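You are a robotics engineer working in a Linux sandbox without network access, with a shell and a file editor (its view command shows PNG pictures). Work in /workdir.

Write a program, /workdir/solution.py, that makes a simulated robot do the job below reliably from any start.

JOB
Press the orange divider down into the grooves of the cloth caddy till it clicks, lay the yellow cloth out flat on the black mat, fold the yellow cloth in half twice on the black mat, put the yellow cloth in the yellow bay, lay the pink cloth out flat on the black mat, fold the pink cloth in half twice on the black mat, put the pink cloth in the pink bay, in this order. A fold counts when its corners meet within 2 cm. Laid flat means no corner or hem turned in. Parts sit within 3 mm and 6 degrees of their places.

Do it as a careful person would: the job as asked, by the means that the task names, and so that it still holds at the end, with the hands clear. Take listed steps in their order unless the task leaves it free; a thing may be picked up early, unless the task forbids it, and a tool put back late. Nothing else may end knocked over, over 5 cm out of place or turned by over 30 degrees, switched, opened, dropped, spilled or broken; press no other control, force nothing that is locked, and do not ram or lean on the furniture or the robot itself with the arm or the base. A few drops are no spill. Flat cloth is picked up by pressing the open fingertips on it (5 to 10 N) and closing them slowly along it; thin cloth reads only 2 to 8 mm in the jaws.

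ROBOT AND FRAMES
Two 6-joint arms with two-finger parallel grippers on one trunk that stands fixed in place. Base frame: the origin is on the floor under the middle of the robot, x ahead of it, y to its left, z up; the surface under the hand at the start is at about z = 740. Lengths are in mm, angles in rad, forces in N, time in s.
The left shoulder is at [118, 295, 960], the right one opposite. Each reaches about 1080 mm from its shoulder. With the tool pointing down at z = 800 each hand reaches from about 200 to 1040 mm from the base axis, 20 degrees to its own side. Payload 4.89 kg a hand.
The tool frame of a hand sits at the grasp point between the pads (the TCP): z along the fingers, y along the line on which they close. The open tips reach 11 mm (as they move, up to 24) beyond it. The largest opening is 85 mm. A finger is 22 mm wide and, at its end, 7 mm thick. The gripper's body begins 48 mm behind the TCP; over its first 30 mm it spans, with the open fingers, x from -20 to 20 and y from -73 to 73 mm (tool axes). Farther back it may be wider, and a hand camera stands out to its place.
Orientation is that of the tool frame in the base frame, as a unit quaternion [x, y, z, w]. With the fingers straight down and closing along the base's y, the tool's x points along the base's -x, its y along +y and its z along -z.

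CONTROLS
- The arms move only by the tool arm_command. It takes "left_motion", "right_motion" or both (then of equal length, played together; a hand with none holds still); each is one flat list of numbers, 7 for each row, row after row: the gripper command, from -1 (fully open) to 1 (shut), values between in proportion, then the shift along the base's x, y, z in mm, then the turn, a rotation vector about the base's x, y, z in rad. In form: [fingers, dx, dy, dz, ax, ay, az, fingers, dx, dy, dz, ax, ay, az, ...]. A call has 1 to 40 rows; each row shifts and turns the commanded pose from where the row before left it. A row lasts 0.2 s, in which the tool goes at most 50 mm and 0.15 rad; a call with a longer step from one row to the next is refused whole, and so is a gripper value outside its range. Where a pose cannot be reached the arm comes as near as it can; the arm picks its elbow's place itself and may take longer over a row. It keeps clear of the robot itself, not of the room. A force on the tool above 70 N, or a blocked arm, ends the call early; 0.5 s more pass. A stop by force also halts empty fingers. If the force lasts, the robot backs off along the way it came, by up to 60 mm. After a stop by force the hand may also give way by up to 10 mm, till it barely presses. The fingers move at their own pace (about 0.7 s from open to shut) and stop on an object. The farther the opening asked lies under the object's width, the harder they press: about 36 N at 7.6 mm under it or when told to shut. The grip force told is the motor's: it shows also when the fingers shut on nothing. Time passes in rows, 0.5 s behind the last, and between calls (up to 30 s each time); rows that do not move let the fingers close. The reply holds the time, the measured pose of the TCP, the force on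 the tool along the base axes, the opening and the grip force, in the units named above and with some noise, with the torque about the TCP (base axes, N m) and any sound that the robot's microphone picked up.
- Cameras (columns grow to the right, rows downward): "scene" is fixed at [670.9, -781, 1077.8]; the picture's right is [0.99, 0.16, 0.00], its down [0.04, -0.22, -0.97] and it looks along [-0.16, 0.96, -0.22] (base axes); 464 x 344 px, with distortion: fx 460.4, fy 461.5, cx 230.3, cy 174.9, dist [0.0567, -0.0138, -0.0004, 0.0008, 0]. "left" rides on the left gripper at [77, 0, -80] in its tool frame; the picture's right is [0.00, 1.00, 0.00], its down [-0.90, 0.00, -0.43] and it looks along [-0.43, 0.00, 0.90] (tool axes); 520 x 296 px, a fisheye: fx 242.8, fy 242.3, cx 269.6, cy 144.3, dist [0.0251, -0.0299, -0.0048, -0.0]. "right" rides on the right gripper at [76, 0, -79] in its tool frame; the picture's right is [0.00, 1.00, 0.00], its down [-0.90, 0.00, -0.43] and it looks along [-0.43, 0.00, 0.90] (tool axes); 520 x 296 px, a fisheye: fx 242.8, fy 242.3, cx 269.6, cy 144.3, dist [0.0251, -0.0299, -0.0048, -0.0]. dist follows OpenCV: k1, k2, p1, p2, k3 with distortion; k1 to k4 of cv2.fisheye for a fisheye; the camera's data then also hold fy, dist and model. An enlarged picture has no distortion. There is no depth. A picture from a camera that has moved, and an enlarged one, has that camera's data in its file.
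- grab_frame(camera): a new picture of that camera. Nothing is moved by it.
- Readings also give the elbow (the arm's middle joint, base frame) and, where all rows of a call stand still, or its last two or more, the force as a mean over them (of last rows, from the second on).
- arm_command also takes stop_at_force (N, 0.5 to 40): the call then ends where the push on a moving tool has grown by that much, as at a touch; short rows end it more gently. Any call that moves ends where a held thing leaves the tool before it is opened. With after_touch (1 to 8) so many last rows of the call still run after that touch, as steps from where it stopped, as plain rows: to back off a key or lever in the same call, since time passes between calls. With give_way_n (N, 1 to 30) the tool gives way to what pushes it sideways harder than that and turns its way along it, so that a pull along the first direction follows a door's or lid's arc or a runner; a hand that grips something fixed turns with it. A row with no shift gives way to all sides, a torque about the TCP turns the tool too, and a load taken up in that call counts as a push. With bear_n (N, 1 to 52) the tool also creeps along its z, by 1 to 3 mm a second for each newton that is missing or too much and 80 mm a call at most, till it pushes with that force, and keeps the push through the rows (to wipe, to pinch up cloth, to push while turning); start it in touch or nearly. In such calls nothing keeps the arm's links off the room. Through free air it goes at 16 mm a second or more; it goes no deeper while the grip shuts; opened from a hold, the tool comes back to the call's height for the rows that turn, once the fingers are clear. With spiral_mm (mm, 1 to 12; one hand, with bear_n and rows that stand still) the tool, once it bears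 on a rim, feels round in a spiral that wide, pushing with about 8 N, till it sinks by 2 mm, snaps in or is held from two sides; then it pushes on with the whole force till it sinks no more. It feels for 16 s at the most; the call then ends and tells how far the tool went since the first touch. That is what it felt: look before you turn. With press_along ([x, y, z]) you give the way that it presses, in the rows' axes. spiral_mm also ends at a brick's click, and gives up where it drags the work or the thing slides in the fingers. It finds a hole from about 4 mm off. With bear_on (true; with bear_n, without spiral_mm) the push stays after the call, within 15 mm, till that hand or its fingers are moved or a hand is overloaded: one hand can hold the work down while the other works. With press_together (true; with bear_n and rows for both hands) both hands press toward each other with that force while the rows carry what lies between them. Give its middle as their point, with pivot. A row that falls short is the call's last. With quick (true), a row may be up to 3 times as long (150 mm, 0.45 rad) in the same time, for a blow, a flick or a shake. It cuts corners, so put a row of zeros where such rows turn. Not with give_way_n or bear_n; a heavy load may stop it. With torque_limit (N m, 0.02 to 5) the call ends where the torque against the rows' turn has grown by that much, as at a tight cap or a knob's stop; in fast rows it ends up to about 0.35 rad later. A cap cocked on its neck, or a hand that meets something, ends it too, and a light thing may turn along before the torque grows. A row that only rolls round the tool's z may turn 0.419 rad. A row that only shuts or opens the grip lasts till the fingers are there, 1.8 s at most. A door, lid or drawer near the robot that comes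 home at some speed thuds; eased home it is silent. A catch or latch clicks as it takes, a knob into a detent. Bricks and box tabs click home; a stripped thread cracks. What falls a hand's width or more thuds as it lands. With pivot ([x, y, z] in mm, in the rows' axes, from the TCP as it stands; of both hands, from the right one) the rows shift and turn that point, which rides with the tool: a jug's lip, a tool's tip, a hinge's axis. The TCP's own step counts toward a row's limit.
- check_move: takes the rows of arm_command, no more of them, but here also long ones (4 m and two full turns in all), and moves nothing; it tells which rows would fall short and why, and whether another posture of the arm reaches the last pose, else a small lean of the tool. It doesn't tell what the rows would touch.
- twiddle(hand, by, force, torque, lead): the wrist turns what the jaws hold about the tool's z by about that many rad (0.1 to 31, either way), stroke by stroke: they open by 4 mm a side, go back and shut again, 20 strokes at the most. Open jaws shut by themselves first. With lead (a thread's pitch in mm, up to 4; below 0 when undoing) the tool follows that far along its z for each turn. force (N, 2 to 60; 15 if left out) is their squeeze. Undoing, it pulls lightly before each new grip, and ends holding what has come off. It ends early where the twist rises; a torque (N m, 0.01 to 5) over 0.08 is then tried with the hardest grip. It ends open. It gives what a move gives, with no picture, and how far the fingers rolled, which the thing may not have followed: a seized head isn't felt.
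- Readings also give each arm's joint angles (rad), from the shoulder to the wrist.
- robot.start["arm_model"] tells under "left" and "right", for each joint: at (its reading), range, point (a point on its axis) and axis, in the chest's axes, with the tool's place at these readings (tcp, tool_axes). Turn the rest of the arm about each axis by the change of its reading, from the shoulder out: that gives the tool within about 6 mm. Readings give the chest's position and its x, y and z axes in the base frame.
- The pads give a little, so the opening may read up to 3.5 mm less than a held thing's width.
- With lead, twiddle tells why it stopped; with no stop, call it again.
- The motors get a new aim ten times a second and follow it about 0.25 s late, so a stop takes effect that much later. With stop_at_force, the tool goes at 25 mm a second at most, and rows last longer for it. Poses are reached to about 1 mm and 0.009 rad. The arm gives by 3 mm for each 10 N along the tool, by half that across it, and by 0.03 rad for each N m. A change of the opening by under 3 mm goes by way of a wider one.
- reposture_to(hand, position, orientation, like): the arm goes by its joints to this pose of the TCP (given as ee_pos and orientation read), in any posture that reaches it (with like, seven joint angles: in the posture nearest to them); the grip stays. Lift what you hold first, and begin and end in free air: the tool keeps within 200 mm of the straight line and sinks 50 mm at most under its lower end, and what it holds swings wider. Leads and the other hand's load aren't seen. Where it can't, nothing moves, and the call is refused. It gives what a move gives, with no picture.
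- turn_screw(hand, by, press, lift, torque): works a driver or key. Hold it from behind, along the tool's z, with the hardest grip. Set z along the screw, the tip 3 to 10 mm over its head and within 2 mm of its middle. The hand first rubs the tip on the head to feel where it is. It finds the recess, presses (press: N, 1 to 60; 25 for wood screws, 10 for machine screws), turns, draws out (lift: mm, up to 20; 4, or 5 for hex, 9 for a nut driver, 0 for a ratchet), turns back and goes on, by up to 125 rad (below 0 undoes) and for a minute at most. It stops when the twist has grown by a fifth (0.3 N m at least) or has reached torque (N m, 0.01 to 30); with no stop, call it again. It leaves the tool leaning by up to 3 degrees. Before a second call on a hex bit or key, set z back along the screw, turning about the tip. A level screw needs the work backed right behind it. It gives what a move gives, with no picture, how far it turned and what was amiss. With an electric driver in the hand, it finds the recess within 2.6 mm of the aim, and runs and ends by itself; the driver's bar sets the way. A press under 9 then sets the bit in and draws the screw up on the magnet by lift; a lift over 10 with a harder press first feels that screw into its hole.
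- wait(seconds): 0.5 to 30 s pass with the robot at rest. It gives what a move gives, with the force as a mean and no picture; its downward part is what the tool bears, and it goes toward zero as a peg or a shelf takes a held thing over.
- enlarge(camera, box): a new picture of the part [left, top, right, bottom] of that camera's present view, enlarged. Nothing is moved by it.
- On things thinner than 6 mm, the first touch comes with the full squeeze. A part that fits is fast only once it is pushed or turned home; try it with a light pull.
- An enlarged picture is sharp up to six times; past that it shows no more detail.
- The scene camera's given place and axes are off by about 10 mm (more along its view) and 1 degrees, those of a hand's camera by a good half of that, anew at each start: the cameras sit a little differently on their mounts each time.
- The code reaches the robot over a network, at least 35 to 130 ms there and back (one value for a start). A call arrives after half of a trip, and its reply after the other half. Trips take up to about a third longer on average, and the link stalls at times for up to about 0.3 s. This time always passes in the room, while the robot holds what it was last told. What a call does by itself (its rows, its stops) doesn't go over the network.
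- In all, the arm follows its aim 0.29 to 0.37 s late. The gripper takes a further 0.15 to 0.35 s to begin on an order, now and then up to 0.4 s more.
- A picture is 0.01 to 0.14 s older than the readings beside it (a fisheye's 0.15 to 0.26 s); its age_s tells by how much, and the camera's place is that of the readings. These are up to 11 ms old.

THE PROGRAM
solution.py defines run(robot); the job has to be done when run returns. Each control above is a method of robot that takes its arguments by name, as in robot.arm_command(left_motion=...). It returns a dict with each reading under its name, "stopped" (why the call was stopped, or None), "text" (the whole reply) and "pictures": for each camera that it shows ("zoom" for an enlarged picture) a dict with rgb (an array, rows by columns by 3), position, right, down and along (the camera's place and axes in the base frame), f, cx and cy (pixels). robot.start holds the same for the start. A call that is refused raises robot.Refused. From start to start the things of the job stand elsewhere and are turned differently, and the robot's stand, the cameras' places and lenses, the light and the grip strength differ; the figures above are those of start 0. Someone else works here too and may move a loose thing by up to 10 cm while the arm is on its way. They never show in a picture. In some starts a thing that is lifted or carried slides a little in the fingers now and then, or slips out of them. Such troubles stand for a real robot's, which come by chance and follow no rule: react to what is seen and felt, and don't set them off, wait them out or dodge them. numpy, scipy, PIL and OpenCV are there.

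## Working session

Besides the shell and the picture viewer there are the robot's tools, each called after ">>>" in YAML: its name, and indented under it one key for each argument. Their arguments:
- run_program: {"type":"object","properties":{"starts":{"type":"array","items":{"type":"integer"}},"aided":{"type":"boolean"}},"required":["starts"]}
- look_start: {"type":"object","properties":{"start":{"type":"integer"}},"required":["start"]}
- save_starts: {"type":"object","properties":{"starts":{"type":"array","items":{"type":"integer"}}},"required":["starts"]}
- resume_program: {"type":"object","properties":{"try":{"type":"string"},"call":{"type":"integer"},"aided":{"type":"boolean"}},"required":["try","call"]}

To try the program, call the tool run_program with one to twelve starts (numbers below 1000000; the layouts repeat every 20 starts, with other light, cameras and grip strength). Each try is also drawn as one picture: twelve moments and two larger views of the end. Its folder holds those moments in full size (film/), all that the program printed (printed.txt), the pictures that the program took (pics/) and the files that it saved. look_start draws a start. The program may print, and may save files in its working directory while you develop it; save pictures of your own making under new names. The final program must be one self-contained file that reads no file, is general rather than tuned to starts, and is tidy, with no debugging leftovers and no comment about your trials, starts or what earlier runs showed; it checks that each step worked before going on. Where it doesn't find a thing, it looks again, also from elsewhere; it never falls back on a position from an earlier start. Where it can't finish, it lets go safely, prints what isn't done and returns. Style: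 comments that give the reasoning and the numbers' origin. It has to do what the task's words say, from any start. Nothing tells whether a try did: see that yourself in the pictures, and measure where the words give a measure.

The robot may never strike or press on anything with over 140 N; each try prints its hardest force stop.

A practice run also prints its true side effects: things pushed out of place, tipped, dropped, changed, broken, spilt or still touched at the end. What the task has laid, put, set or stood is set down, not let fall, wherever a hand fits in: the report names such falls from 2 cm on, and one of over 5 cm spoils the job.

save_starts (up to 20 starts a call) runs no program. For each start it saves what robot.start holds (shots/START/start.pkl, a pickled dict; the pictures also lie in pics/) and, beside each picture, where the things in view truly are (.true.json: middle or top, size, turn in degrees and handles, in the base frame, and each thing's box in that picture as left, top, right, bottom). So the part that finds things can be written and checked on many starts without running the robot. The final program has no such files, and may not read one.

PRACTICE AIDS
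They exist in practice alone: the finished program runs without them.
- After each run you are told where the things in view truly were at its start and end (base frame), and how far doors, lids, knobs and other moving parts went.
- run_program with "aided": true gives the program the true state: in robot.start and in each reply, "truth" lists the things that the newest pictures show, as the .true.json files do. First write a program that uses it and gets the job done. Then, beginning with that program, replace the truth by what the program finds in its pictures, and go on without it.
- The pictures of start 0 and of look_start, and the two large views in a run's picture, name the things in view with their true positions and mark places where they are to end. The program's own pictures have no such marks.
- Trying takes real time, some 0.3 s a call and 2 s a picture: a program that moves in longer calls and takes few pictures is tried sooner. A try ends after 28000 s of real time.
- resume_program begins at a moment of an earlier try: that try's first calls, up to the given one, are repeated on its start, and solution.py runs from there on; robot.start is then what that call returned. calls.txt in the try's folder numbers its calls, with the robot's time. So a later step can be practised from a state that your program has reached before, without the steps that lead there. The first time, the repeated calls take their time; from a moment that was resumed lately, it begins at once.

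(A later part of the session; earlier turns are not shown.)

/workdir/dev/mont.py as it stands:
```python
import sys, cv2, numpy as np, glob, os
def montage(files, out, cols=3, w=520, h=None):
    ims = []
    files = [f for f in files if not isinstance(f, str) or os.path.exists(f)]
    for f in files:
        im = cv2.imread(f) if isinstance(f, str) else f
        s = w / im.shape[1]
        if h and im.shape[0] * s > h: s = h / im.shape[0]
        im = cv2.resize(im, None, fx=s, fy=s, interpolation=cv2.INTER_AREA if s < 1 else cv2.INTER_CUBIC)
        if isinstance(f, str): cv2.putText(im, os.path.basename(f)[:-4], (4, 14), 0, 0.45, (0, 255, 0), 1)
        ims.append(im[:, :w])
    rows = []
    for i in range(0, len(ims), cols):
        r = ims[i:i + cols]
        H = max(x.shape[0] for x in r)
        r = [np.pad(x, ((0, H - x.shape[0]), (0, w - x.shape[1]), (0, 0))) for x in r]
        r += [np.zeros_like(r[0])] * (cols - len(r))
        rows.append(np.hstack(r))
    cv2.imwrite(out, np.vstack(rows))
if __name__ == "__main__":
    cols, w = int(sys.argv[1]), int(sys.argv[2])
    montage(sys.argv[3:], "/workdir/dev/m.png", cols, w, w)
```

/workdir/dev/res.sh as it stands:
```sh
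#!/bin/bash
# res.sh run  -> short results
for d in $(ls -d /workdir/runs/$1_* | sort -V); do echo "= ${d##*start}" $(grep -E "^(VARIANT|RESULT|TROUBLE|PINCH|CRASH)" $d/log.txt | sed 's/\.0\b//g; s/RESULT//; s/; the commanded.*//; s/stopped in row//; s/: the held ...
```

>>> run_program:
  starts: [0,1,2,3,4,5,6,7,8,9,10,11]
  aided: true

```text
start 0: the program ran to its end; ended at 162 s after 89 calls; force stops 0; side effects: none; picture: runs/014_start0/film.png
truly, at the start (base frame, mm): handled divider middle [620.0, -181.0, 788.0], turned 3.0 degrees; yellow cloth middle [630.0, 671.0, 755.0], its own corners [[554.0, 775.0, 747.0], [554.0, 568.0, 744.0], [705.0, 582.0, 741.0], [712.0, 776.0, 741.0]], 36% lying open; black mat top [730.0, 330.0, 740.0], turned 90.0 degrees; yellow bay top [828.0, 0.0, 744.0], turned 90.0 degrees; pink cloth middle [831.0, 671.0, 754.0], its own corners [[723.0, 769.0, 743.0], [744.0, 578.0, 741.0], [887.0, 573.0, 741.0], [900.0, 764.0, 741.0]], 37% lying open; pink bay top [632.0, 0.0, 744.0], turned 90.0 degrees; cloth caddy middle [730.0, 0.0, 760.0], turned -90.0 degrees; divider stand middle [620.0, -181.0, 751.0], turned 3.0 degrees
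truly, at the end (base frame, mm): handled divider middle [620.0, -181.0, 788.0], turned 3.0 degrees; yellow cloth middle [836.0, 5.0, 753.0], its own corners [[777.0, 92.0, 748.0], [760.0, 77.0, 745.0], [744.0, 38.0, 749.0], [772.0, 71.0, 745.0]], 26% lying open; black mat top [730.0, 330.0, 740.0], turned 90.0 degrees; yellow bay top [828.0, 0.0, 744.0], turned 90.0 degrees; pink cloth middle [832.0, 667.0, 754.0], its own corners [[723.0, 771.0, 743.0], [762.0, 546.0, 741.0], [889.0, 573.0, 741.0], [900.0, 764.0, 741.0]], 40% lying open; pink bay top [632.0, 0.0, 744.0], turned 90.0 degrees; cloth caddy middle [730.0, 0.0, 760.0], turned -90.0 degrees; divider stand middle [620.0, -181.0, 751.0], turned 3.0 degrees; silicone spacer middle [380.0, -305.0, 749.0], turned -90.0 degrees; silicone spacer middle [392.0, -355.0, 749.0], turned -90.0 degrees; carriage plate middle [540.0, -370.0, 762.0], turned -90.0 degrees; silicone spacer middle [380.0, -405.0, 749.0], turned -90.0 degrees

start 1: the program ran to its end; ended at 154 s after 89 calls; force stops 0; side effects: none; picture: runs/014_start1/film.png
truly, at the start (base frame, mm): handled divider middle [673.0, -190.0, 788.0], turned 20.0 degrees; yellow cloth middle [630.0, 671.0, 755.0], its own corners [[554.0, 775.0, 747.0], [554.0, 568.0, 744.0], [705.0, 582.0, 741.0], [712.0, 776.0, 741.0]], 36% lying open; black mat top [730.0, 330.0, 740.0], turned 90.0 degrees; yellow bay top [828.0, 0.0, 744.0], turned 90.0 degrees; pink cloth middle [831.0, 671.0, 754.0], its own corners [[723.0, 769.0, 743.0], [744.0, 578.0, 741.0], [887.0, 573.0, 741.0], [900.0, 764.0, 741.0]], 37% lying open; pink bay top [632.0, 0.0, 744.0], turned 90.0 degrees; cloth caddy middle [730.0, 0.0, 760.0], turned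 -90.0 degrees; divider stand middle [673.0, -190.0, 751.0], turned 20.0 degrees; silicone spacer middle [380.0, -305.0, 749.0], turned -90.0 degrees
truly, at the end (base frame, mm): handled divider middle [673.0, -190.0, 788.0], turned 20.0 degrees; yellow cloth middle [849.0, 9.0, 752.0], its own corners [[777.0, 74.0, 752.0], [779.0, 67.0, 747.0], [767.0, 83.0, 749.0], [849.0, 76.0, 745.0]], 28% lying open; black mat top [730.0, 330.0, 740.0], turned 90.0 degrees; yellow bay top [828.0, 0.0, 744.0], turned 90.0 degrees; pink cloth middle [832.0, 666.0, 754.0], its own corners [[723.0, 773.0, 743.0], [764.0, 541.0, 741.0], [890.0, 573.0, 741.0], [900.0, 764.0, 741.0]], 41% lying open; pink bay top [632.0, 0.0, 744.0], turned 90.0 degrees; cloth caddy middle [730.0, 0.0, 760.0], turned -90.0 degrees; divider stand middle [673.0, -190.0, 751.0], turned 20.0 degrees; silicone spacer middle [380.0, -305.0, 749.0], turned -90.0 degrees; silicone spacer middle [392.0, -355.0, 749.0], turned -90.0 degrees; carriage plate middle [540.0, -370.0, 762.0], turned -90.0 degrees; silicone spacer middle [380.0, -405.0, 749.0], turned -90.0 degrees

start 2: the program ran to its end; ended at 166 s after 95 calls; force stops 0; side effects: none; picture: runs/014_start2/film.png
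truly, at the start (base frame, mm): handled divider middle [620.0, -191.0, 788.0], turned 12.0 degrees; yellow cloth middle [630.0, 671.0, 755.0], its own corners [[554.0, 775.0, 747.0], [554.0, 568.0, 744.0], [705.0, 582.0, 741.0], [712.0, 776.0, 741.0]], 36% lying open; black mat top [730.0, 330.0, 740.0], turned 90.0 degrees; yellow bay top [828.0, 0.0, 744.0], turned 90.0 degrees; pink cloth middle [831.0, 671.0, 754.0], its own corners [[723.0, 769.0, 743.0], [744.0, 578.0, 741.0], [887.0, 573.0, 741.0], [900.0, 764.0, 741.0]], 37% lying open; pink bay top [632.0, 0.0, 744.0], turned 90.0 degrees; cloth caddy middle [730.0, 0.0, 760.0], turned -90.0 degrees; divider stand middle [620.0, -191.0, 751.0], turned 12.0 degrees; silicone spacer middle [380.0, -305.0, 749.0], turned -90.0 degrees
truly, at the end (base frame, mm): handled divider middle [620.0, -191.0, 788.0], turned 12.0 degrees; yellow cloth middle [860.0, 5.0, 755.0], its own corners [[795.0, 79.0, 750.0], [798.0, 72.0, 747.0], [785.0, 74.0, 748.0], [806.0, 75.0, 745.0]], 24% lying open; black mat top [730.0, 330.0, 740.0], turned 90.0 degrees; yellow bay top [828.0, 0.0, 744.0], turned 90.0 degrees; pink cloth middle [832.0, 666.0, 754.0], its own corners [[723.0, 772.0, 743.0], [764.0, 544.0, 741.0], [890.0, 573.0, 741.0], [900.0, 764.0, 741.0]], 40% lying open; pink bay top [632.0, 0.0, 744.0], turned 90.0 degrees; cloth caddy middle [730.0, 0.0, 760.0], turned -90.0 degrees; divider stand middle [620.0, -191.0, 751.0], turned 12.0 degrees; silicone spacer middle [380.0, -305.0, 749.0], turned -90.0 degrees; silicone spacer middle [392.0, -355.0, 749.0], turned -90.0 degrees; carriage plate middle [540.0, -370.0, 762.0], turned -90.0 degrees; silicone spacer middle [380.0, -405.0, 749.0], turned -90.0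 degrees

start 3: the program ran to its end; ended at 173 s after 89 calls; force stops 0; side effects: none; picture: runs/014_start3/film.png
truly, at the start (base frame, mm): handled divider middle [780.0, -194.0, 788.0], turned 11.0 degrees; yellow cloth middle [630.0, 671.0, 755.0], its own corners [[554.0, 775.0, 747.0], [553.0, 568.0, 744.0], [705.0, 582.0, 741.0], [712.0, 776.0, 741.0]], 36% lying open; black mat top [730.0, 330.0, 740.0], turned 90.0 degrees; yellow bay top [828.0, 0.0, 744.0], turned 90.0 degrees; pink cloth middle [831.0, 671.0, 754.0], its own corners [[723.0, 769.0, 743.0], [744.0, 579.0, 741.0], [886.0, 574.0, 741.0], [900.0, 764.0, 741.0]], 37% lying open; pink bay top [632.0, 0.0, 744.0], turned 90.0 degrees; cloth caddy middle [730.0, 0.0, 760.0], turned -90.0 degrees; divider stand middle [780.0, -194.0, 751.0], turned 11.0 degrees
truly, at the end (base frame, mm): handled divider middle [780.0, -194.0, 788.0], turned 11.0 degrees; yellow cloth middle [844.0, 1.0, 751.0], its own corners [[766.0, 63.0, 751.0], [768.0, 71.0, 746.0], [773.0, 81.0, 745.0], [800.0, 70.0, 745.0]], 25% lying open; black mat top [730.0, 330.0, 740.0], turned 90.0 degrees; yellow bay top [828.0, 0.0, 744.0], turned 90.0 degrees; pink cloth middle [831.0, 667.0, 754.0], its own corners [[722.0, 771.0, 743.0], [759.0, 547.0, 741.0], [888.0, 573.0, 741.0], [900.0, 764.0, 741.0]], 39% lying open; pink bay top [632.0, 0.0, 744.0], turned 90.0 degrees; cloth caddy middle [730.0, 0.0, 760.0], turned -90.0 degrees; divider stand middle [780.0, -194.0, 751.0], turned 11.0 degrees; silicone spacer middle [380.0, -305.0, 749.0], turned -90.0 degrees; silicone spacer middle [392.0, -355.0, 749.0], turned -90.0 degrees; carriage plate middle [540.0, -370.0, 762.0],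 turned -90.0 degrees; carriage rest middle [540.0, -370.0, 747.0], turned -90.0 degrees; silicone spacer middle [380.0, -405.0, 749.0], turned -90.0 degrees

start 4: the program ran to its end; ended at 181 s after 95 calls; force stops 0; side effects: none; picture: runs/014_start4/film.png
truly, at the start (base frame, mm): handled divider middle [726.0, -195.0, 788.0], turned -13.0 degrees; yellow cloth middle [630.0, 671.0, 755.0], its own corners [[554.0, 775.0, 747.0], [554.0, 568.0, 744.0], [705.0, 582.0, 741.0], [712.0, 776.0, 741.0]], 36% lying open; black mat top [730.0, 330.0, 740.0], turned 90.0 degrees; yellow bay top [828.0, 0.0, 744.0], turned 90.0 degrees; pink cloth middle [831.0, 671.0, 754.0], its own corners [[723.0, 769.0, 743.0], [744.0, 578.0, 741.0], [887.0, 573.0, 741.0], [900.0, 764.0, 741.0]], 37% lying open; pink bay top [632.0, 0.0, 744.0], turned 90.0 degrees; cloth caddy middle [730.0, 0.0, 760.0], turned -90.0 degrees
truly, at the end (base frame, mm): handled divider middle [726.0, -195.0, 788.0], turned -13.0 degrees; yellow cloth middle [833.0, -19.0, 753.0], its own corners [[784.0, 87.0, 749.0], [749.0, -21.0, 745.0], [742.0, -88.0, 745.0], [777.0, 69.0, 745.0]], 32% lying open; black mat top [730.0, 330.0, 740.0], turned 90.0 degrees; yellow bay top [828.0, 0.0, 744.0], turned 90.0 degrees; pink cloth middle [832.0, 667.0, 754.0], its own corners [[723.0, 772.0, 743.0], [763.0, 545.0, 741.0], [889.0, 573.0, 741.0], [900.0, 764.0, 741.0]], 40% lying open; pink bay top [632.0, 0.0, 744.0], turned 90.0 degrees; cloth caddy middle [730.0, 0.0, 760.0], turned -90.0 degrees; divider stand middle [726.0, -195.0, 751.0], turned -13.0 degrees; silicone spacer middle [380.0, -305.0, 749.0], turned -90.0 degrees; silicone spacer middle [392.0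, -355.0, 749.0], turned -90.0 degrees; carriage plate middle [540.0, -370.0, 762.0], turned -90.0 degrees; silicone spacer middle [380.0, -405.0, 749.0], turned -90.0 degrees

start 5: the program ran to its end; ended at 157 s after 89 calls; force stops 0; side effects: none; picture: runs/014_start5/film.png
truly, at the start (base frame, mm): handled divider middle [632.0, -184.0, 788.0], turned 22.0 degrees; yellow cloth middle [630.0, 671.0, 755.0], its own corners [[554.0, 775.0, 747.0], [554.0, 568.0, 744.0], [705.0, 582.0, 741.0], [712.0, 776.0, 741.0]], 36% lying open; black mat top [730.0, 330.0, 740.0], turned 90.0 degrees; yellow bay top [828.0, 0.0, 744.0], turned 90.0 degrees; pink cloth middle [831.0, 671.0, 754.0], its own corners [[723.0, 769.0, 743.0], [744.0, 578.0, 741.0], [887.0, 573.0, 741.0], [900.0, 764.0, 741.0]], 37% lying open; pink bay top [632.0, 0.0, 744.0], turned 90.0 degrees; cloth caddy middle [730.0, 0.0, 760.0], turned -90.0 degrees; divider stand middle [632.0, -184.0, 751.0], turned 22.0 degrees; silicone spacer middle [380.0, -305.0, 749.0], turned -90.0 degrees
truly, at the end (base frame, mm): handled divider middle [632.0, -184.0, 788.0], turned 22.0 degrees; yellow cloth middle [858.0, -2.0, 752.0], its own corners [[794.0, 81.0, 747.0], [768.0, 39.0, 748.0], [770.0, 53.0, 748.0], [792.0, 63.0, 745.0]], 26% lying open; black mat top [730.0, 330.0, 740.0], turned 90.0 degrees; yellow bay top [828.0, 0.0, 744.0], turned 90.0 degrees; pink cloth middle [832.0, 666.0, 754.0], its own corners [[723.0, 773.0, 743.0], [764.0, 541.0, 741.0], [890.0, 573.0, 741.0], [900.0, 764.0, 741.0]], 41% lying open; pink bay top [632.0, 0.0, 744.0], turned 90.0 degrees; cloth caddy middle [730.0, 0.0, 760.0], turned -90.0 degrees; divider stand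 middle [632.0, -184.0, 751.0], turned 22.0 degrees; silicone spacer middle [380.0, -305.0, 749.0], turned -90.0 degrees; silicone spacer middle [392.0, -355.0, 749.0], turned -90.0 degrees; carriage plate middle [540.0, -370.0, 762.0], turned -90.0 degrees; silicone spacer middle [380.0, -405.0, 749.0], turned -90.0 degrees

start 6: the program ran to its end; ended at 189 s after 95 calls; force stops 0; side effects: none; picture: runs/014_start6/film.png
truly, at the start (base frame, mm): handled divider middle [607.0, -171.0, 788.0], turned -6.0 degrees; yellow cloth middle [630.0, 671.0, 755.0], its own corners [[554.0, 775.0, 747.0], [554.0, 568.0, 744.0], [705.0, 582.0, 741.0], [712.0, 776.0, 741.0]], 36% lying open; black mat top [730.0, 330.0, 740.0], turned 90.0 degrees; yellow bay top [828.0, 0.0, 744.0], turned 90.0 degrees; pink cloth middle [831.0, 671.0, 754.0], its own corners [[723.0, 769.0, 743.0], [744.0, 578.0, 741.0], [887.0, 573.0, 741.0], [900.0, 764.0, 741.0]], 37% lying open; pink bay top [632.0, 0.0, 744.0], turned 90.0 degrees; divider stand middle [607.0, -171.0, 751.0], turned -6.0 degrees; cloth caddy middle [730.0, 0.0, 760.0], turned -90.0 degrees; silicone spacer middle [380.0, -305.0, 749.0], turned -90.0 degrees
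truly, at the end (base frame, mm): handled divider middle [607.0, -171.0, 788.0], turned -6.0 degrees; yellow cloth middle [852.0, -4.0, 753.0], its own corners [[785.0, 70.0, 753.0], [771.0, 59.0, 746.0], [776.0, 66.0, 745.0], [788.0, 39.0, 745.0]], 26% lying open; black mat top [730.0, 330.0, 740.0], turned 90.0 degrees; yellow bay top [828.0, 0.0, 744.0], turned 90.0 degrees; pink cloth middle [832.0, 666.0, 754.0], its own corners [[722.0, 772.0, 743.0], [763.0, 542.0, 741.0], [890.0, 573.0, 741.0], [900.0, 764.0, 741.0]], 40% lying open; pink bay top [632.0, 0.0, 744.0], turned 90.0 degrees; cloth caddy middle [730.0, 0.0, 760.0], turned -90.0 degrees; divider stand middle [607.0, -171.0, 751.0], turned -6.0 degrees; silicone spacer middle [380.0, -305.0, 749.0], turned -90.0 degrees; silicone spacer middle [392.0, -355.0, 749.0], turned -90.0 degrees; carriage plate middle [540.0, -370.0, 762.0], turned -90.0 degrees; silicone spacer middle [380.0, -405.0, 749.0], turned -90.0 degrees

start 7: the program ran to its end; ended at 182 s after 95 calls; force stops 0; side effects: none; picture: runs/014_start7/film.png
truly, at the start (base frame, mm): handled divider middle [612.0, -170.0, 788.0], turned 1.0 degrees; yellow cloth middle [630.0, 671.0, 755.0], its own corners [[554.0, 775.0, 747.0], [554.0, 568.0, 744.0], [705.0, 582.0, 741.0], [712.0, 776.0, 741.0]], 36% lying open; black mat top [730.0, 330.0, 740.0], turned 90.0 degrees; yellow bay top [828.0, 0.0, 744.0], turned 90.0 degrees; pink cloth middle [831.0, 671.0, 754.0], its own corners [[723.0, 769.0, 743.0], [744.0, 578.0, 741.0], [887.0, 573.0, 741.0], [900.0, 764.0, 741.0]], 37% lying open; pink bay top [632.0, 0.0, 744.0], turned 90.0 degrees; cloth caddy middle [730.0, 0.0, 760.0], turned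 -90.0 degrees; divider stand middle [612.0, -170.0, 751.0], turned 1.0 degrees
truly, at the end (base frame, mm): handled divider middle [612.0, -170.0, 788.0], turned 1.0 degrees; yellow cloth middle [840.0, -16.0, 752.0], its own corners [[789.0, 83.0, 749.0], [750.0, -10.0, 750.0], [724.0, -49.0, 747.0], [784.0, 74.0, 745.0]], 30% lying open; black mat top [730.0, 330.0, 740.0], turned 90.0 degrees; yellow bay top [828.0, 0.0, 744.0], turned 90.0 degrees; pink cloth middle [832.0, 666.0, 754.0], its own corners [[722.0, 772.0, 743.0], [762.0, 543.0, 741.0], [889.0, 573.0, 741.0], [900.0, 764.0, 741.0]], 40% lying open; pink bay top [632.0, 0.0, 744.0], turned 90.0 degrees; cloth caddy middle [730.0, 0.0, 760.0], turned -90.0 degrees; divider stand middle [612.0, -170.0, 751.0], turned 1.0 degrees; silicone spacer middle [380.0, -305.0, 749.0], turned -90.0 degrees; silicone spacer middle [392.0, -355.0, 749.0], turned -90.0 degrees; carriage plate middle [540.0, -370.0, 762.0], turned -90.0 degrees; carriage rest middle [540.0, -370.0, 747.0], turned -90.0 degrees; silicone spacer middle [380.0, -405.0, 749.0], turned -90.0 degrees

start 8: the program ran to its end; ended at 175 s after 95 calls; force stops 0; side effects: none; picture: runs/014_start8/film.png
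truly, at the start (base frame, mm): handled divider middle [648.0, -204.0, 788.0], turned -6.0 degrees; yellow cloth middle [630.0, 671.0, 755.0], its own corners [[554.0, 775.0, 747.0], [554.0, 568.0, 744.0], [705.0, 582.0, 741.0], [712.0, 776.0, 741.0]], 36% lying open; black mat top [730.0, 330.0, 740.0], turned 90.0 degrees; yellow bay top [828.0, 0.0, 744.0], turned 90.0 degrees; pink cloth middle [831.0, 671.0, 754.0], its own corners [[723.0, 769.0, 743.0], [744.0, 578.0, 741.0], [887.0, 573.0, 741.0], [900.0, 764.0, 741.0]], 37% lying open; pink bay top [632.0, 0.0, 744.0], turned 90.0 degrees; cloth caddy middle [730.0, 0.0, 760.0], turned -90.0 degrees; divider stand middle [648.0, -204.0, 751.0], turned -6.0 degrees
truly, at the end (base frame, mm): handled divider middle [648.0, -204.0, 788.0], turned -6.0 degrees; yellow cloth middle [860.0, 10.0, 755.0], its own corners [[797.0, 84.0, 755.0], [785.0, 60.0, 755.0], [791.0, 85.0, 754.0], [801.0, 68.0, 745.0]], 22% lying open; black mat top [730.0, 330.0, 740.0], turned 90.0 degrees; yellow bay top [828.0, 0.0, 744.0], turned 90.0 degrees; pink cloth middle [831.0, 668.0, 754.0], its own corners [[723.0, 771.0, 743.0], [753.0, 558.0, 741.0], [887.0, 573.0, 741.0], [900.0, 764.0, 741.0]], 39% lying open; pink bay top [632.0, 0.0, 744.0], turned 90.0 degrees; cloth caddy middle [730.0, 0.0, 760.0], turned -90.0 degrees; divider stand middle [648.0, -204.0, 751.0], turned -6.0 degrees; silicone spacer middle [380.0, -305.0, 749.0], turned -90.0 degrees; silicone spacer middle [392.0, -355.0, 749.0], turned -90.0 degrees; carriage plate middle [540.0, -370.0, 762.0], turned -90.0 degrees; silicone spacer middle [380.0, -405.0, 749.0], turned -90.0 degrees

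start 9: the program ran to its end; ended at 151 s after 83 calls; force stops 0; side effects: none; picture: runs/014_start9/film.png
truly, at the start (base frame, mm): handled divider middle [644.0, -168.0, 788.0], turned -18.0 degrees; yellow cloth middle [630.0, 671.0, 755.0], its own corners [[554.0, 775.0, 747.0], [554.0, 568.0, 744.0], [705.0, 582.0, 741.0], [712.0, 776.0, 741.0]], 36% lying open; black mat top [730.0, 330.0, 740.0], turned 90.0 degrees; yellow bay top [828.0, 0.0, 744.0], turned 90.0 degrees; pink cloth middle [831.0, 671.0, 754.0], its own corners [[723.0, 769.0, 743.0], [744.0, 578.0, 741.0], [887.0, 573.0, 741.0], [900.0, 764.0, 741.0]], 37% lying open; pink bay top [632.0, 0.0, 744.0], turned 90.0 degrees; cloth caddy middle [730.0, 0.0, 760.0], turned -90.0 degrees; divider stand middle [644.0, -168.0, 751.0], turned -18.0 degrees
truly, at the end (base frame, mm): handled divider middle [644.0, -168.0, 788.0], turned -18.0 degrees; yellow cloth middle [841.0, 2.0, 752.0], its own corners [[786.0, 94.0, 746.0], [760.0, 58.0, 750.0], [760.0, 73.0, 747.0], [777.0, 20.0, 745.0]], 27% lying open; black mat top [730.0, 330.0, 740.0], turned 90.0 degrees; yellow bay top [828.0, 0.0, 744.0], turned 90.0 degrees; pink cloth middle [832.0, 666.0, 754.0], its own corners [[723.0, 772.0, 743.0], [764.0, 544.0, 741.0], [890.0, 573.0, 741.0], [900.0, 764.0, 741.0]], 40% lying open; pink bay top [632.0, 0.0, 744.0], turned 90.0 degrees; cloth caddy middle [730.0, 0.0, 760.0], turned -90.0 degrees; divider stand middle [644.0, -168.0, 751.0], turned -18.0 degrees; silicone spacer middle [380.0, -305.0, 749.0], turned -90.0 degrees; silicone spacer middle [392.0, -355.0, 749.0], turned -90.0 degrees; carriage plate middle [540.0, -370.0, 762.0], turned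 -90.0 degrees; silicone spacer middle [380.0, -405.0, 749.0], turned -90.0 degrees

start 10: the program ran to its end; ended at 151 s after 83 calls; force stops 0; side effects: none; picture: runs/014_start10/film.png
truly, at the start (base frame, mm): handled divider middle [707.0, -206.0, 788.0], turned -4.0 degrees; yellow cloth middle [630.0, 671.0, 755.0], its own corners [[554.0, 775.0, 747.0], [554.0, 568.0, 744.0], [705.0, 582.0, 741.0], [712.0, 776.0, 741.0]], 36% lying open; black mat top [730.0, 330.0, 740.0], turned 90.0 degrees; yellow bay top [828.0, 0.0, 744.0], turned 90.0 degrees; pink cloth middle [831.0, 671.0, 754.0], its own corners [[723.0, 769.0, 743.0], [744.0, 578.0, 741.0], [887.0, 573.0, 741.0], [900.0, 764.0, 741.0]], 37% lying open; pink bay top [632.0, 0.0, 744.0], turned 90.0 degrees; cloth caddy middle [730.0, 0.0, 760.0], turned -90.0 degrees; divider stand middle [707.0, -206.0, 751.0], turned -4.0 degrees; silicone spacer middle [380.0, -305.0, 749.0], turned -90.0 degrees; carriage plate middle [540.0, -370.0, 762.0], turned -90.0 degrees; silicone spacer middle [392.0, -355.0, 749.0], turned -90.0 degrees
truly, at the end (base frame, mm): handled divider middle [707.0, -206.0, 788.0], turned -4.0 degrees; yellow cloth middle [854.0, 3.0, 755.0], its own corners [[805.0, 86.0, 753.0], [790.0, 65.0, 749.0], [762.0, 64.0, 751.0], [799.0, 69.0, 745.0]], 25% lying open; black mat top [730.0, 330.0, 740.0], turned 90.0 degrees; yellow bay top [828.0, 0.0, 744.0], turned 90.0 degrees; pink cloth middle [832.0, 666.0, 754.0], its own corners [[722.0, 772.0, 743.0], [764.0, 543.0, 741.0], [890.0, 573.0, 741.0], [900.0, 764.0, 741.0]], 40% lying open; pink bay top [632.0, 0.0, 744.0], turned 90.0 degrees; cloth caddy middle [730.0, 0.0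, 760.0], turned -90.0 degrees; divider stand middle [707.0, -206.0, 751.0], turned -4.0 degrees; silicone spacer middle [380.0, -305.0, 749.0], turned -90.0 degrees; silicone spacer middle [392.0, -355.0, 749.0], turned -90.0 degrees; carriage plate middle [540.0, -370.0, 762.0], turned -90.0 degrees; silicone spacer middle [380.0, -405.0, 749.0], turned -90.0 degrees

start 11: the program ran to its end; ended at 170 s after 95 calls; force stops 0; side effects: none; picture: runs/014_start11/film.png
truly, at the start (base frame, mm): handled divider middle [750.0, -177.0, 788.0], turned -26.0 degrees; yellow cloth middle [630.0, 671.0, 755.0], its own corners [[554.0, 775.0, 747.0], [554.0, 568.0, 744.0], [705.0, 582.0, 741.0], [712.0, 776.0, 741.0]], 36% lying open; black mat top [730.0, 330.0, 740.0], turned 90.0 degrees; yellow bay top [828.0, 0.0, 744.0], turned 90.0 degrees; pink cloth middle [831.0, 671.0, 754.0], its own corners [[723.0, 769.0, 743.0], [744.0, 578.0, 741.0], [887.0, 573.0, 741.0], [900.0, 764.0, 741.0]], 37% lying open; pink bay top [632.0, 0.0, 744.0], turned 90.0 degrees; cloth caddy middle [730.0, 0.0, 760.0], turned -90.0 degrees; divider stand middle [750.0, -177.0, 751.0], turned -26.0 degrees
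truly, at the end (base frame, mm): handled divider middle [750.0, -177.0, 788.0], turned -26.0 degrees; yellow cloth middle [871.0, 24.0, 760.0], its own corners [[933.0, 135.0, 745.0], [826.0, 19.0, 759.0], [803.0, 57.0, 751.0], [808.0, 36.0, 745.0]], 25% lying open; black mat top [730.0, 330.0, 740.0], turned 90.0 degrees; yellow bay top [830.0, 0.0, 744.0], turned 90.0 degrees; pink cloth middle [831.0, 668.0, 754.0], its own corners [[723.0, 771.0, 744.0], [755.0, 556.0, 741.0], [887.0, 573.0, 741.0], [900.0, 764.0, 741.0]], 39% lying open; pink bay top [634.0, 0.0, 744.0], turned 90.0 degrees; cloth caddy middle [732.0, 0.0, 760.0], turned -90.0 degrees; divider stand middle [750.0, -177.0, 751.0], turned -26.0 degrees; silicone spacer middle [380.0, -305.0, 749.0], turned -90.0 degrees; silicone spacer middle [392.0, -355.0, 749.0], turned -90.0 degrees; carriage plate middle [540.0, -370.0, 762.0], turned -90.0 degrees; silicone spacer middle [380.0, -405.0, 749.0], turned -90.0 degrees
```

```bash
cd /workdir; dev/res.sh 014 | sed 's/PINCHt/t/g; s/PINCH/P/g'; python3 dev/mont.py 8 230 $(for k in 0 1 2 3 4 5 6 7 8 9 10 11; do ls runs/014_start$k/v/00[79]*.png; done)
```

```text
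= 0 VARIANT 48 1 7 o 3 -6 0 t 5 P 2.6/7 3/5 z [2,6,0,14] fold1 [-3,6] [0,-8] t 5 P 4/37 3.2/5 z [35,32,0,36] fold2 [[26,32],[29,25],[0,0],[41,14]] 43 t 3 P 3/36 3.8/35 z [39,20,0,17] 800.00 bay [[33,54],[16,39],[0,0],[28,33]] 63
= 1 VARIANT 58 1 7 o 6 -3 8 t 2 P 11.6/26 11.1/30 z [32,23,0,17] fold1 [-9,0] [-5,-9] t 5 P 4.1/31 3.4/11 z [37,33,0,30] fold2 [[12,3],[15,-20],[0,0],[86,2]] 86 t 3 P 6.8/19 2.8/31 z [15,14,0,25] 837.00 bay [[10,-9],[12,-16],[0,0],[82,-7]] 82
= 2 VARIANT 68 1 7 o 9 -6 16 t 2 P 10.7/27 10.8/27 z [16,12,0,9] fold1 [-11,1] [-3,-1] t 3 P 3.8/27 3.4/27 z [25,18,0,18] fold2 [[3,5],[16,1],[0,0],[26,14]] 29 t 5 P 7.7/21 6.4/11 z [19,16,0,13] 849.00 bay [[10,5],[13,-2],[0,0],[21,1]] 21
= 3 VARIANT 48 -8 7 o 6 -9 8 t 7 P 11.5/28 2.1/30 z [21,-11,0,12] fold1 [-18,-26] [-15,-8] t 9 P 2.9/31 7.3/14 z [0,6,0,9] fold2 [[-14,-13],[-4,0],[0,0],[25,-11]] 39 t 4 P 6.8/19 4.5/31 z [4,1,0,17] 833.00 bay [[-7,-18],[-5,-10],[0,0],[27,-11]] 34
= 4 VARIANT 58 -8 7 o 3 -6 0 t 8 P 2.9/27 2.9/13 z [12,9,0,2] fold1 [-8,4] [-4,-1] t 9 P 9.8/28 6.4/4 z [44,0,0,27] fold2 [[-4,115],[-51,17],[0,0],[-5,95]] 115 t 8 P 6.8/20 8.1/4 z [65,-7,0,49] 784.00 bay [[42,175],[7,67],[0,0],[35,157]] 179
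= 5 VARIANT 68 -8 7 o 6 -3 8 t 4 P 10.7/31 3.5/4 z [26,28,0,17] fold1 [1,7] [3,-13] t 4 P 9.5/26 4.8/31 z [31,-1,0,18] fold2 [[20,25],[-4,-11],[0,0],[21,12]] 43 t 3 P 7.6/26 8.8/23 z [33,1,0,12] 834.00 bay [[24,28],[-2,-14],[0,0],[22,10]] 49
= 6 VARIANT 48 -12 10 o 9 -6 16 t 9 P 3/11 10.7/28 z [36,25,0,31] fold1 [1,-5] [5,-26] t 10 P 4.4/28 3.6/11 z [16,0,0,4] fold2 [[10,3],[-4,-5],[0,0],[7,-19]] 22 t 6 P 10.4/22 8.4/16 z [21,0,0,-4] 834.00 bay [[9,4],[-5,-7],[0,0],[12,-27]] 31
= 7 VARIANT 58 -12 10 o 6 -9 8 t 5 P 10.2/35 10.4/34 z [19,6,0,12] fold1 [-12,-4] [-5,-2] t 12 P 10.4/26 4.6/11 z [48,15,0,29] fold2 [[65,127],[29,51],[0,0],[55,121]] 142 t 10 P 5.6/6 3.5/12 z [70,30,0,53] 779.00 bay [[65,132],[26,39],[0,0],[60,123]] 147
= 8 VARIANT 68 -12 10 o 3 -6 0 t 10 P 6.6/7 2.1/25 z [19,21,0,27] fold1 [9,10] [-8,-9] t 3 P 28.8/0 27.3/1 z [-15,-20,0,-19] fold2 [[-212,13],[-231,-7],[0,0],[8,-11]] 239 t 8 P 7.3/11 3.6/25 z [37,1,0,1] 839.00 bay [[6,-1],[-6,-25],[0,0],[10,-17]] 26
= 9 VARIANT 48 1 10 o 6 -3 8 t 5 P 3.6/6 4/3 z [4,10,0,14] fold1 [-1,10] [2,-4] t 3 P 9.3/24 3.6/25 z [29,-1,0,10] fold2 [[12,14],[-7,-16],[0,0],[12,-13]] 35 t 3 P 11.6/25 3/25 z [37,4,0,-25] 811.00 bay [[26,21],[0,-15],[0,0],[17,-53]] 74
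= 10 VARIANT 58 1 10 o 9 -6 16 t 5 P 3.1/15 10.9/33 z [19,6,0,14] fold1 [-9,-4] [-6,-4] t 2 P 9.7/35 8.9/36 z [39,24,0,25] fold2 [[34,45],[23,22],[0,0],[31,22]] 56 t 5 P 7.2/11 6.9/21 z [46,29,0,30] 819.00 bay [[43,22],[28,1],[0,0],[37,5]] 48
= 11 VARIANT 68 1 10 o 6 -9 8 t 3 P 3.8/30 0/25 z [-18,-21,0,26] fold1 [65,215] [-5,-14] t 3 P 5.8/20 2.1/30 z [57,55,0,8] fold2 [[138,119],[34,-51],[0,0],[10,-19]] 199 t 3 P 11.1/30 4.6/30 z [35,51,0,12] 871.00 bay [[130,78],[23,-38],[0,0],[5,-21]] 159
```

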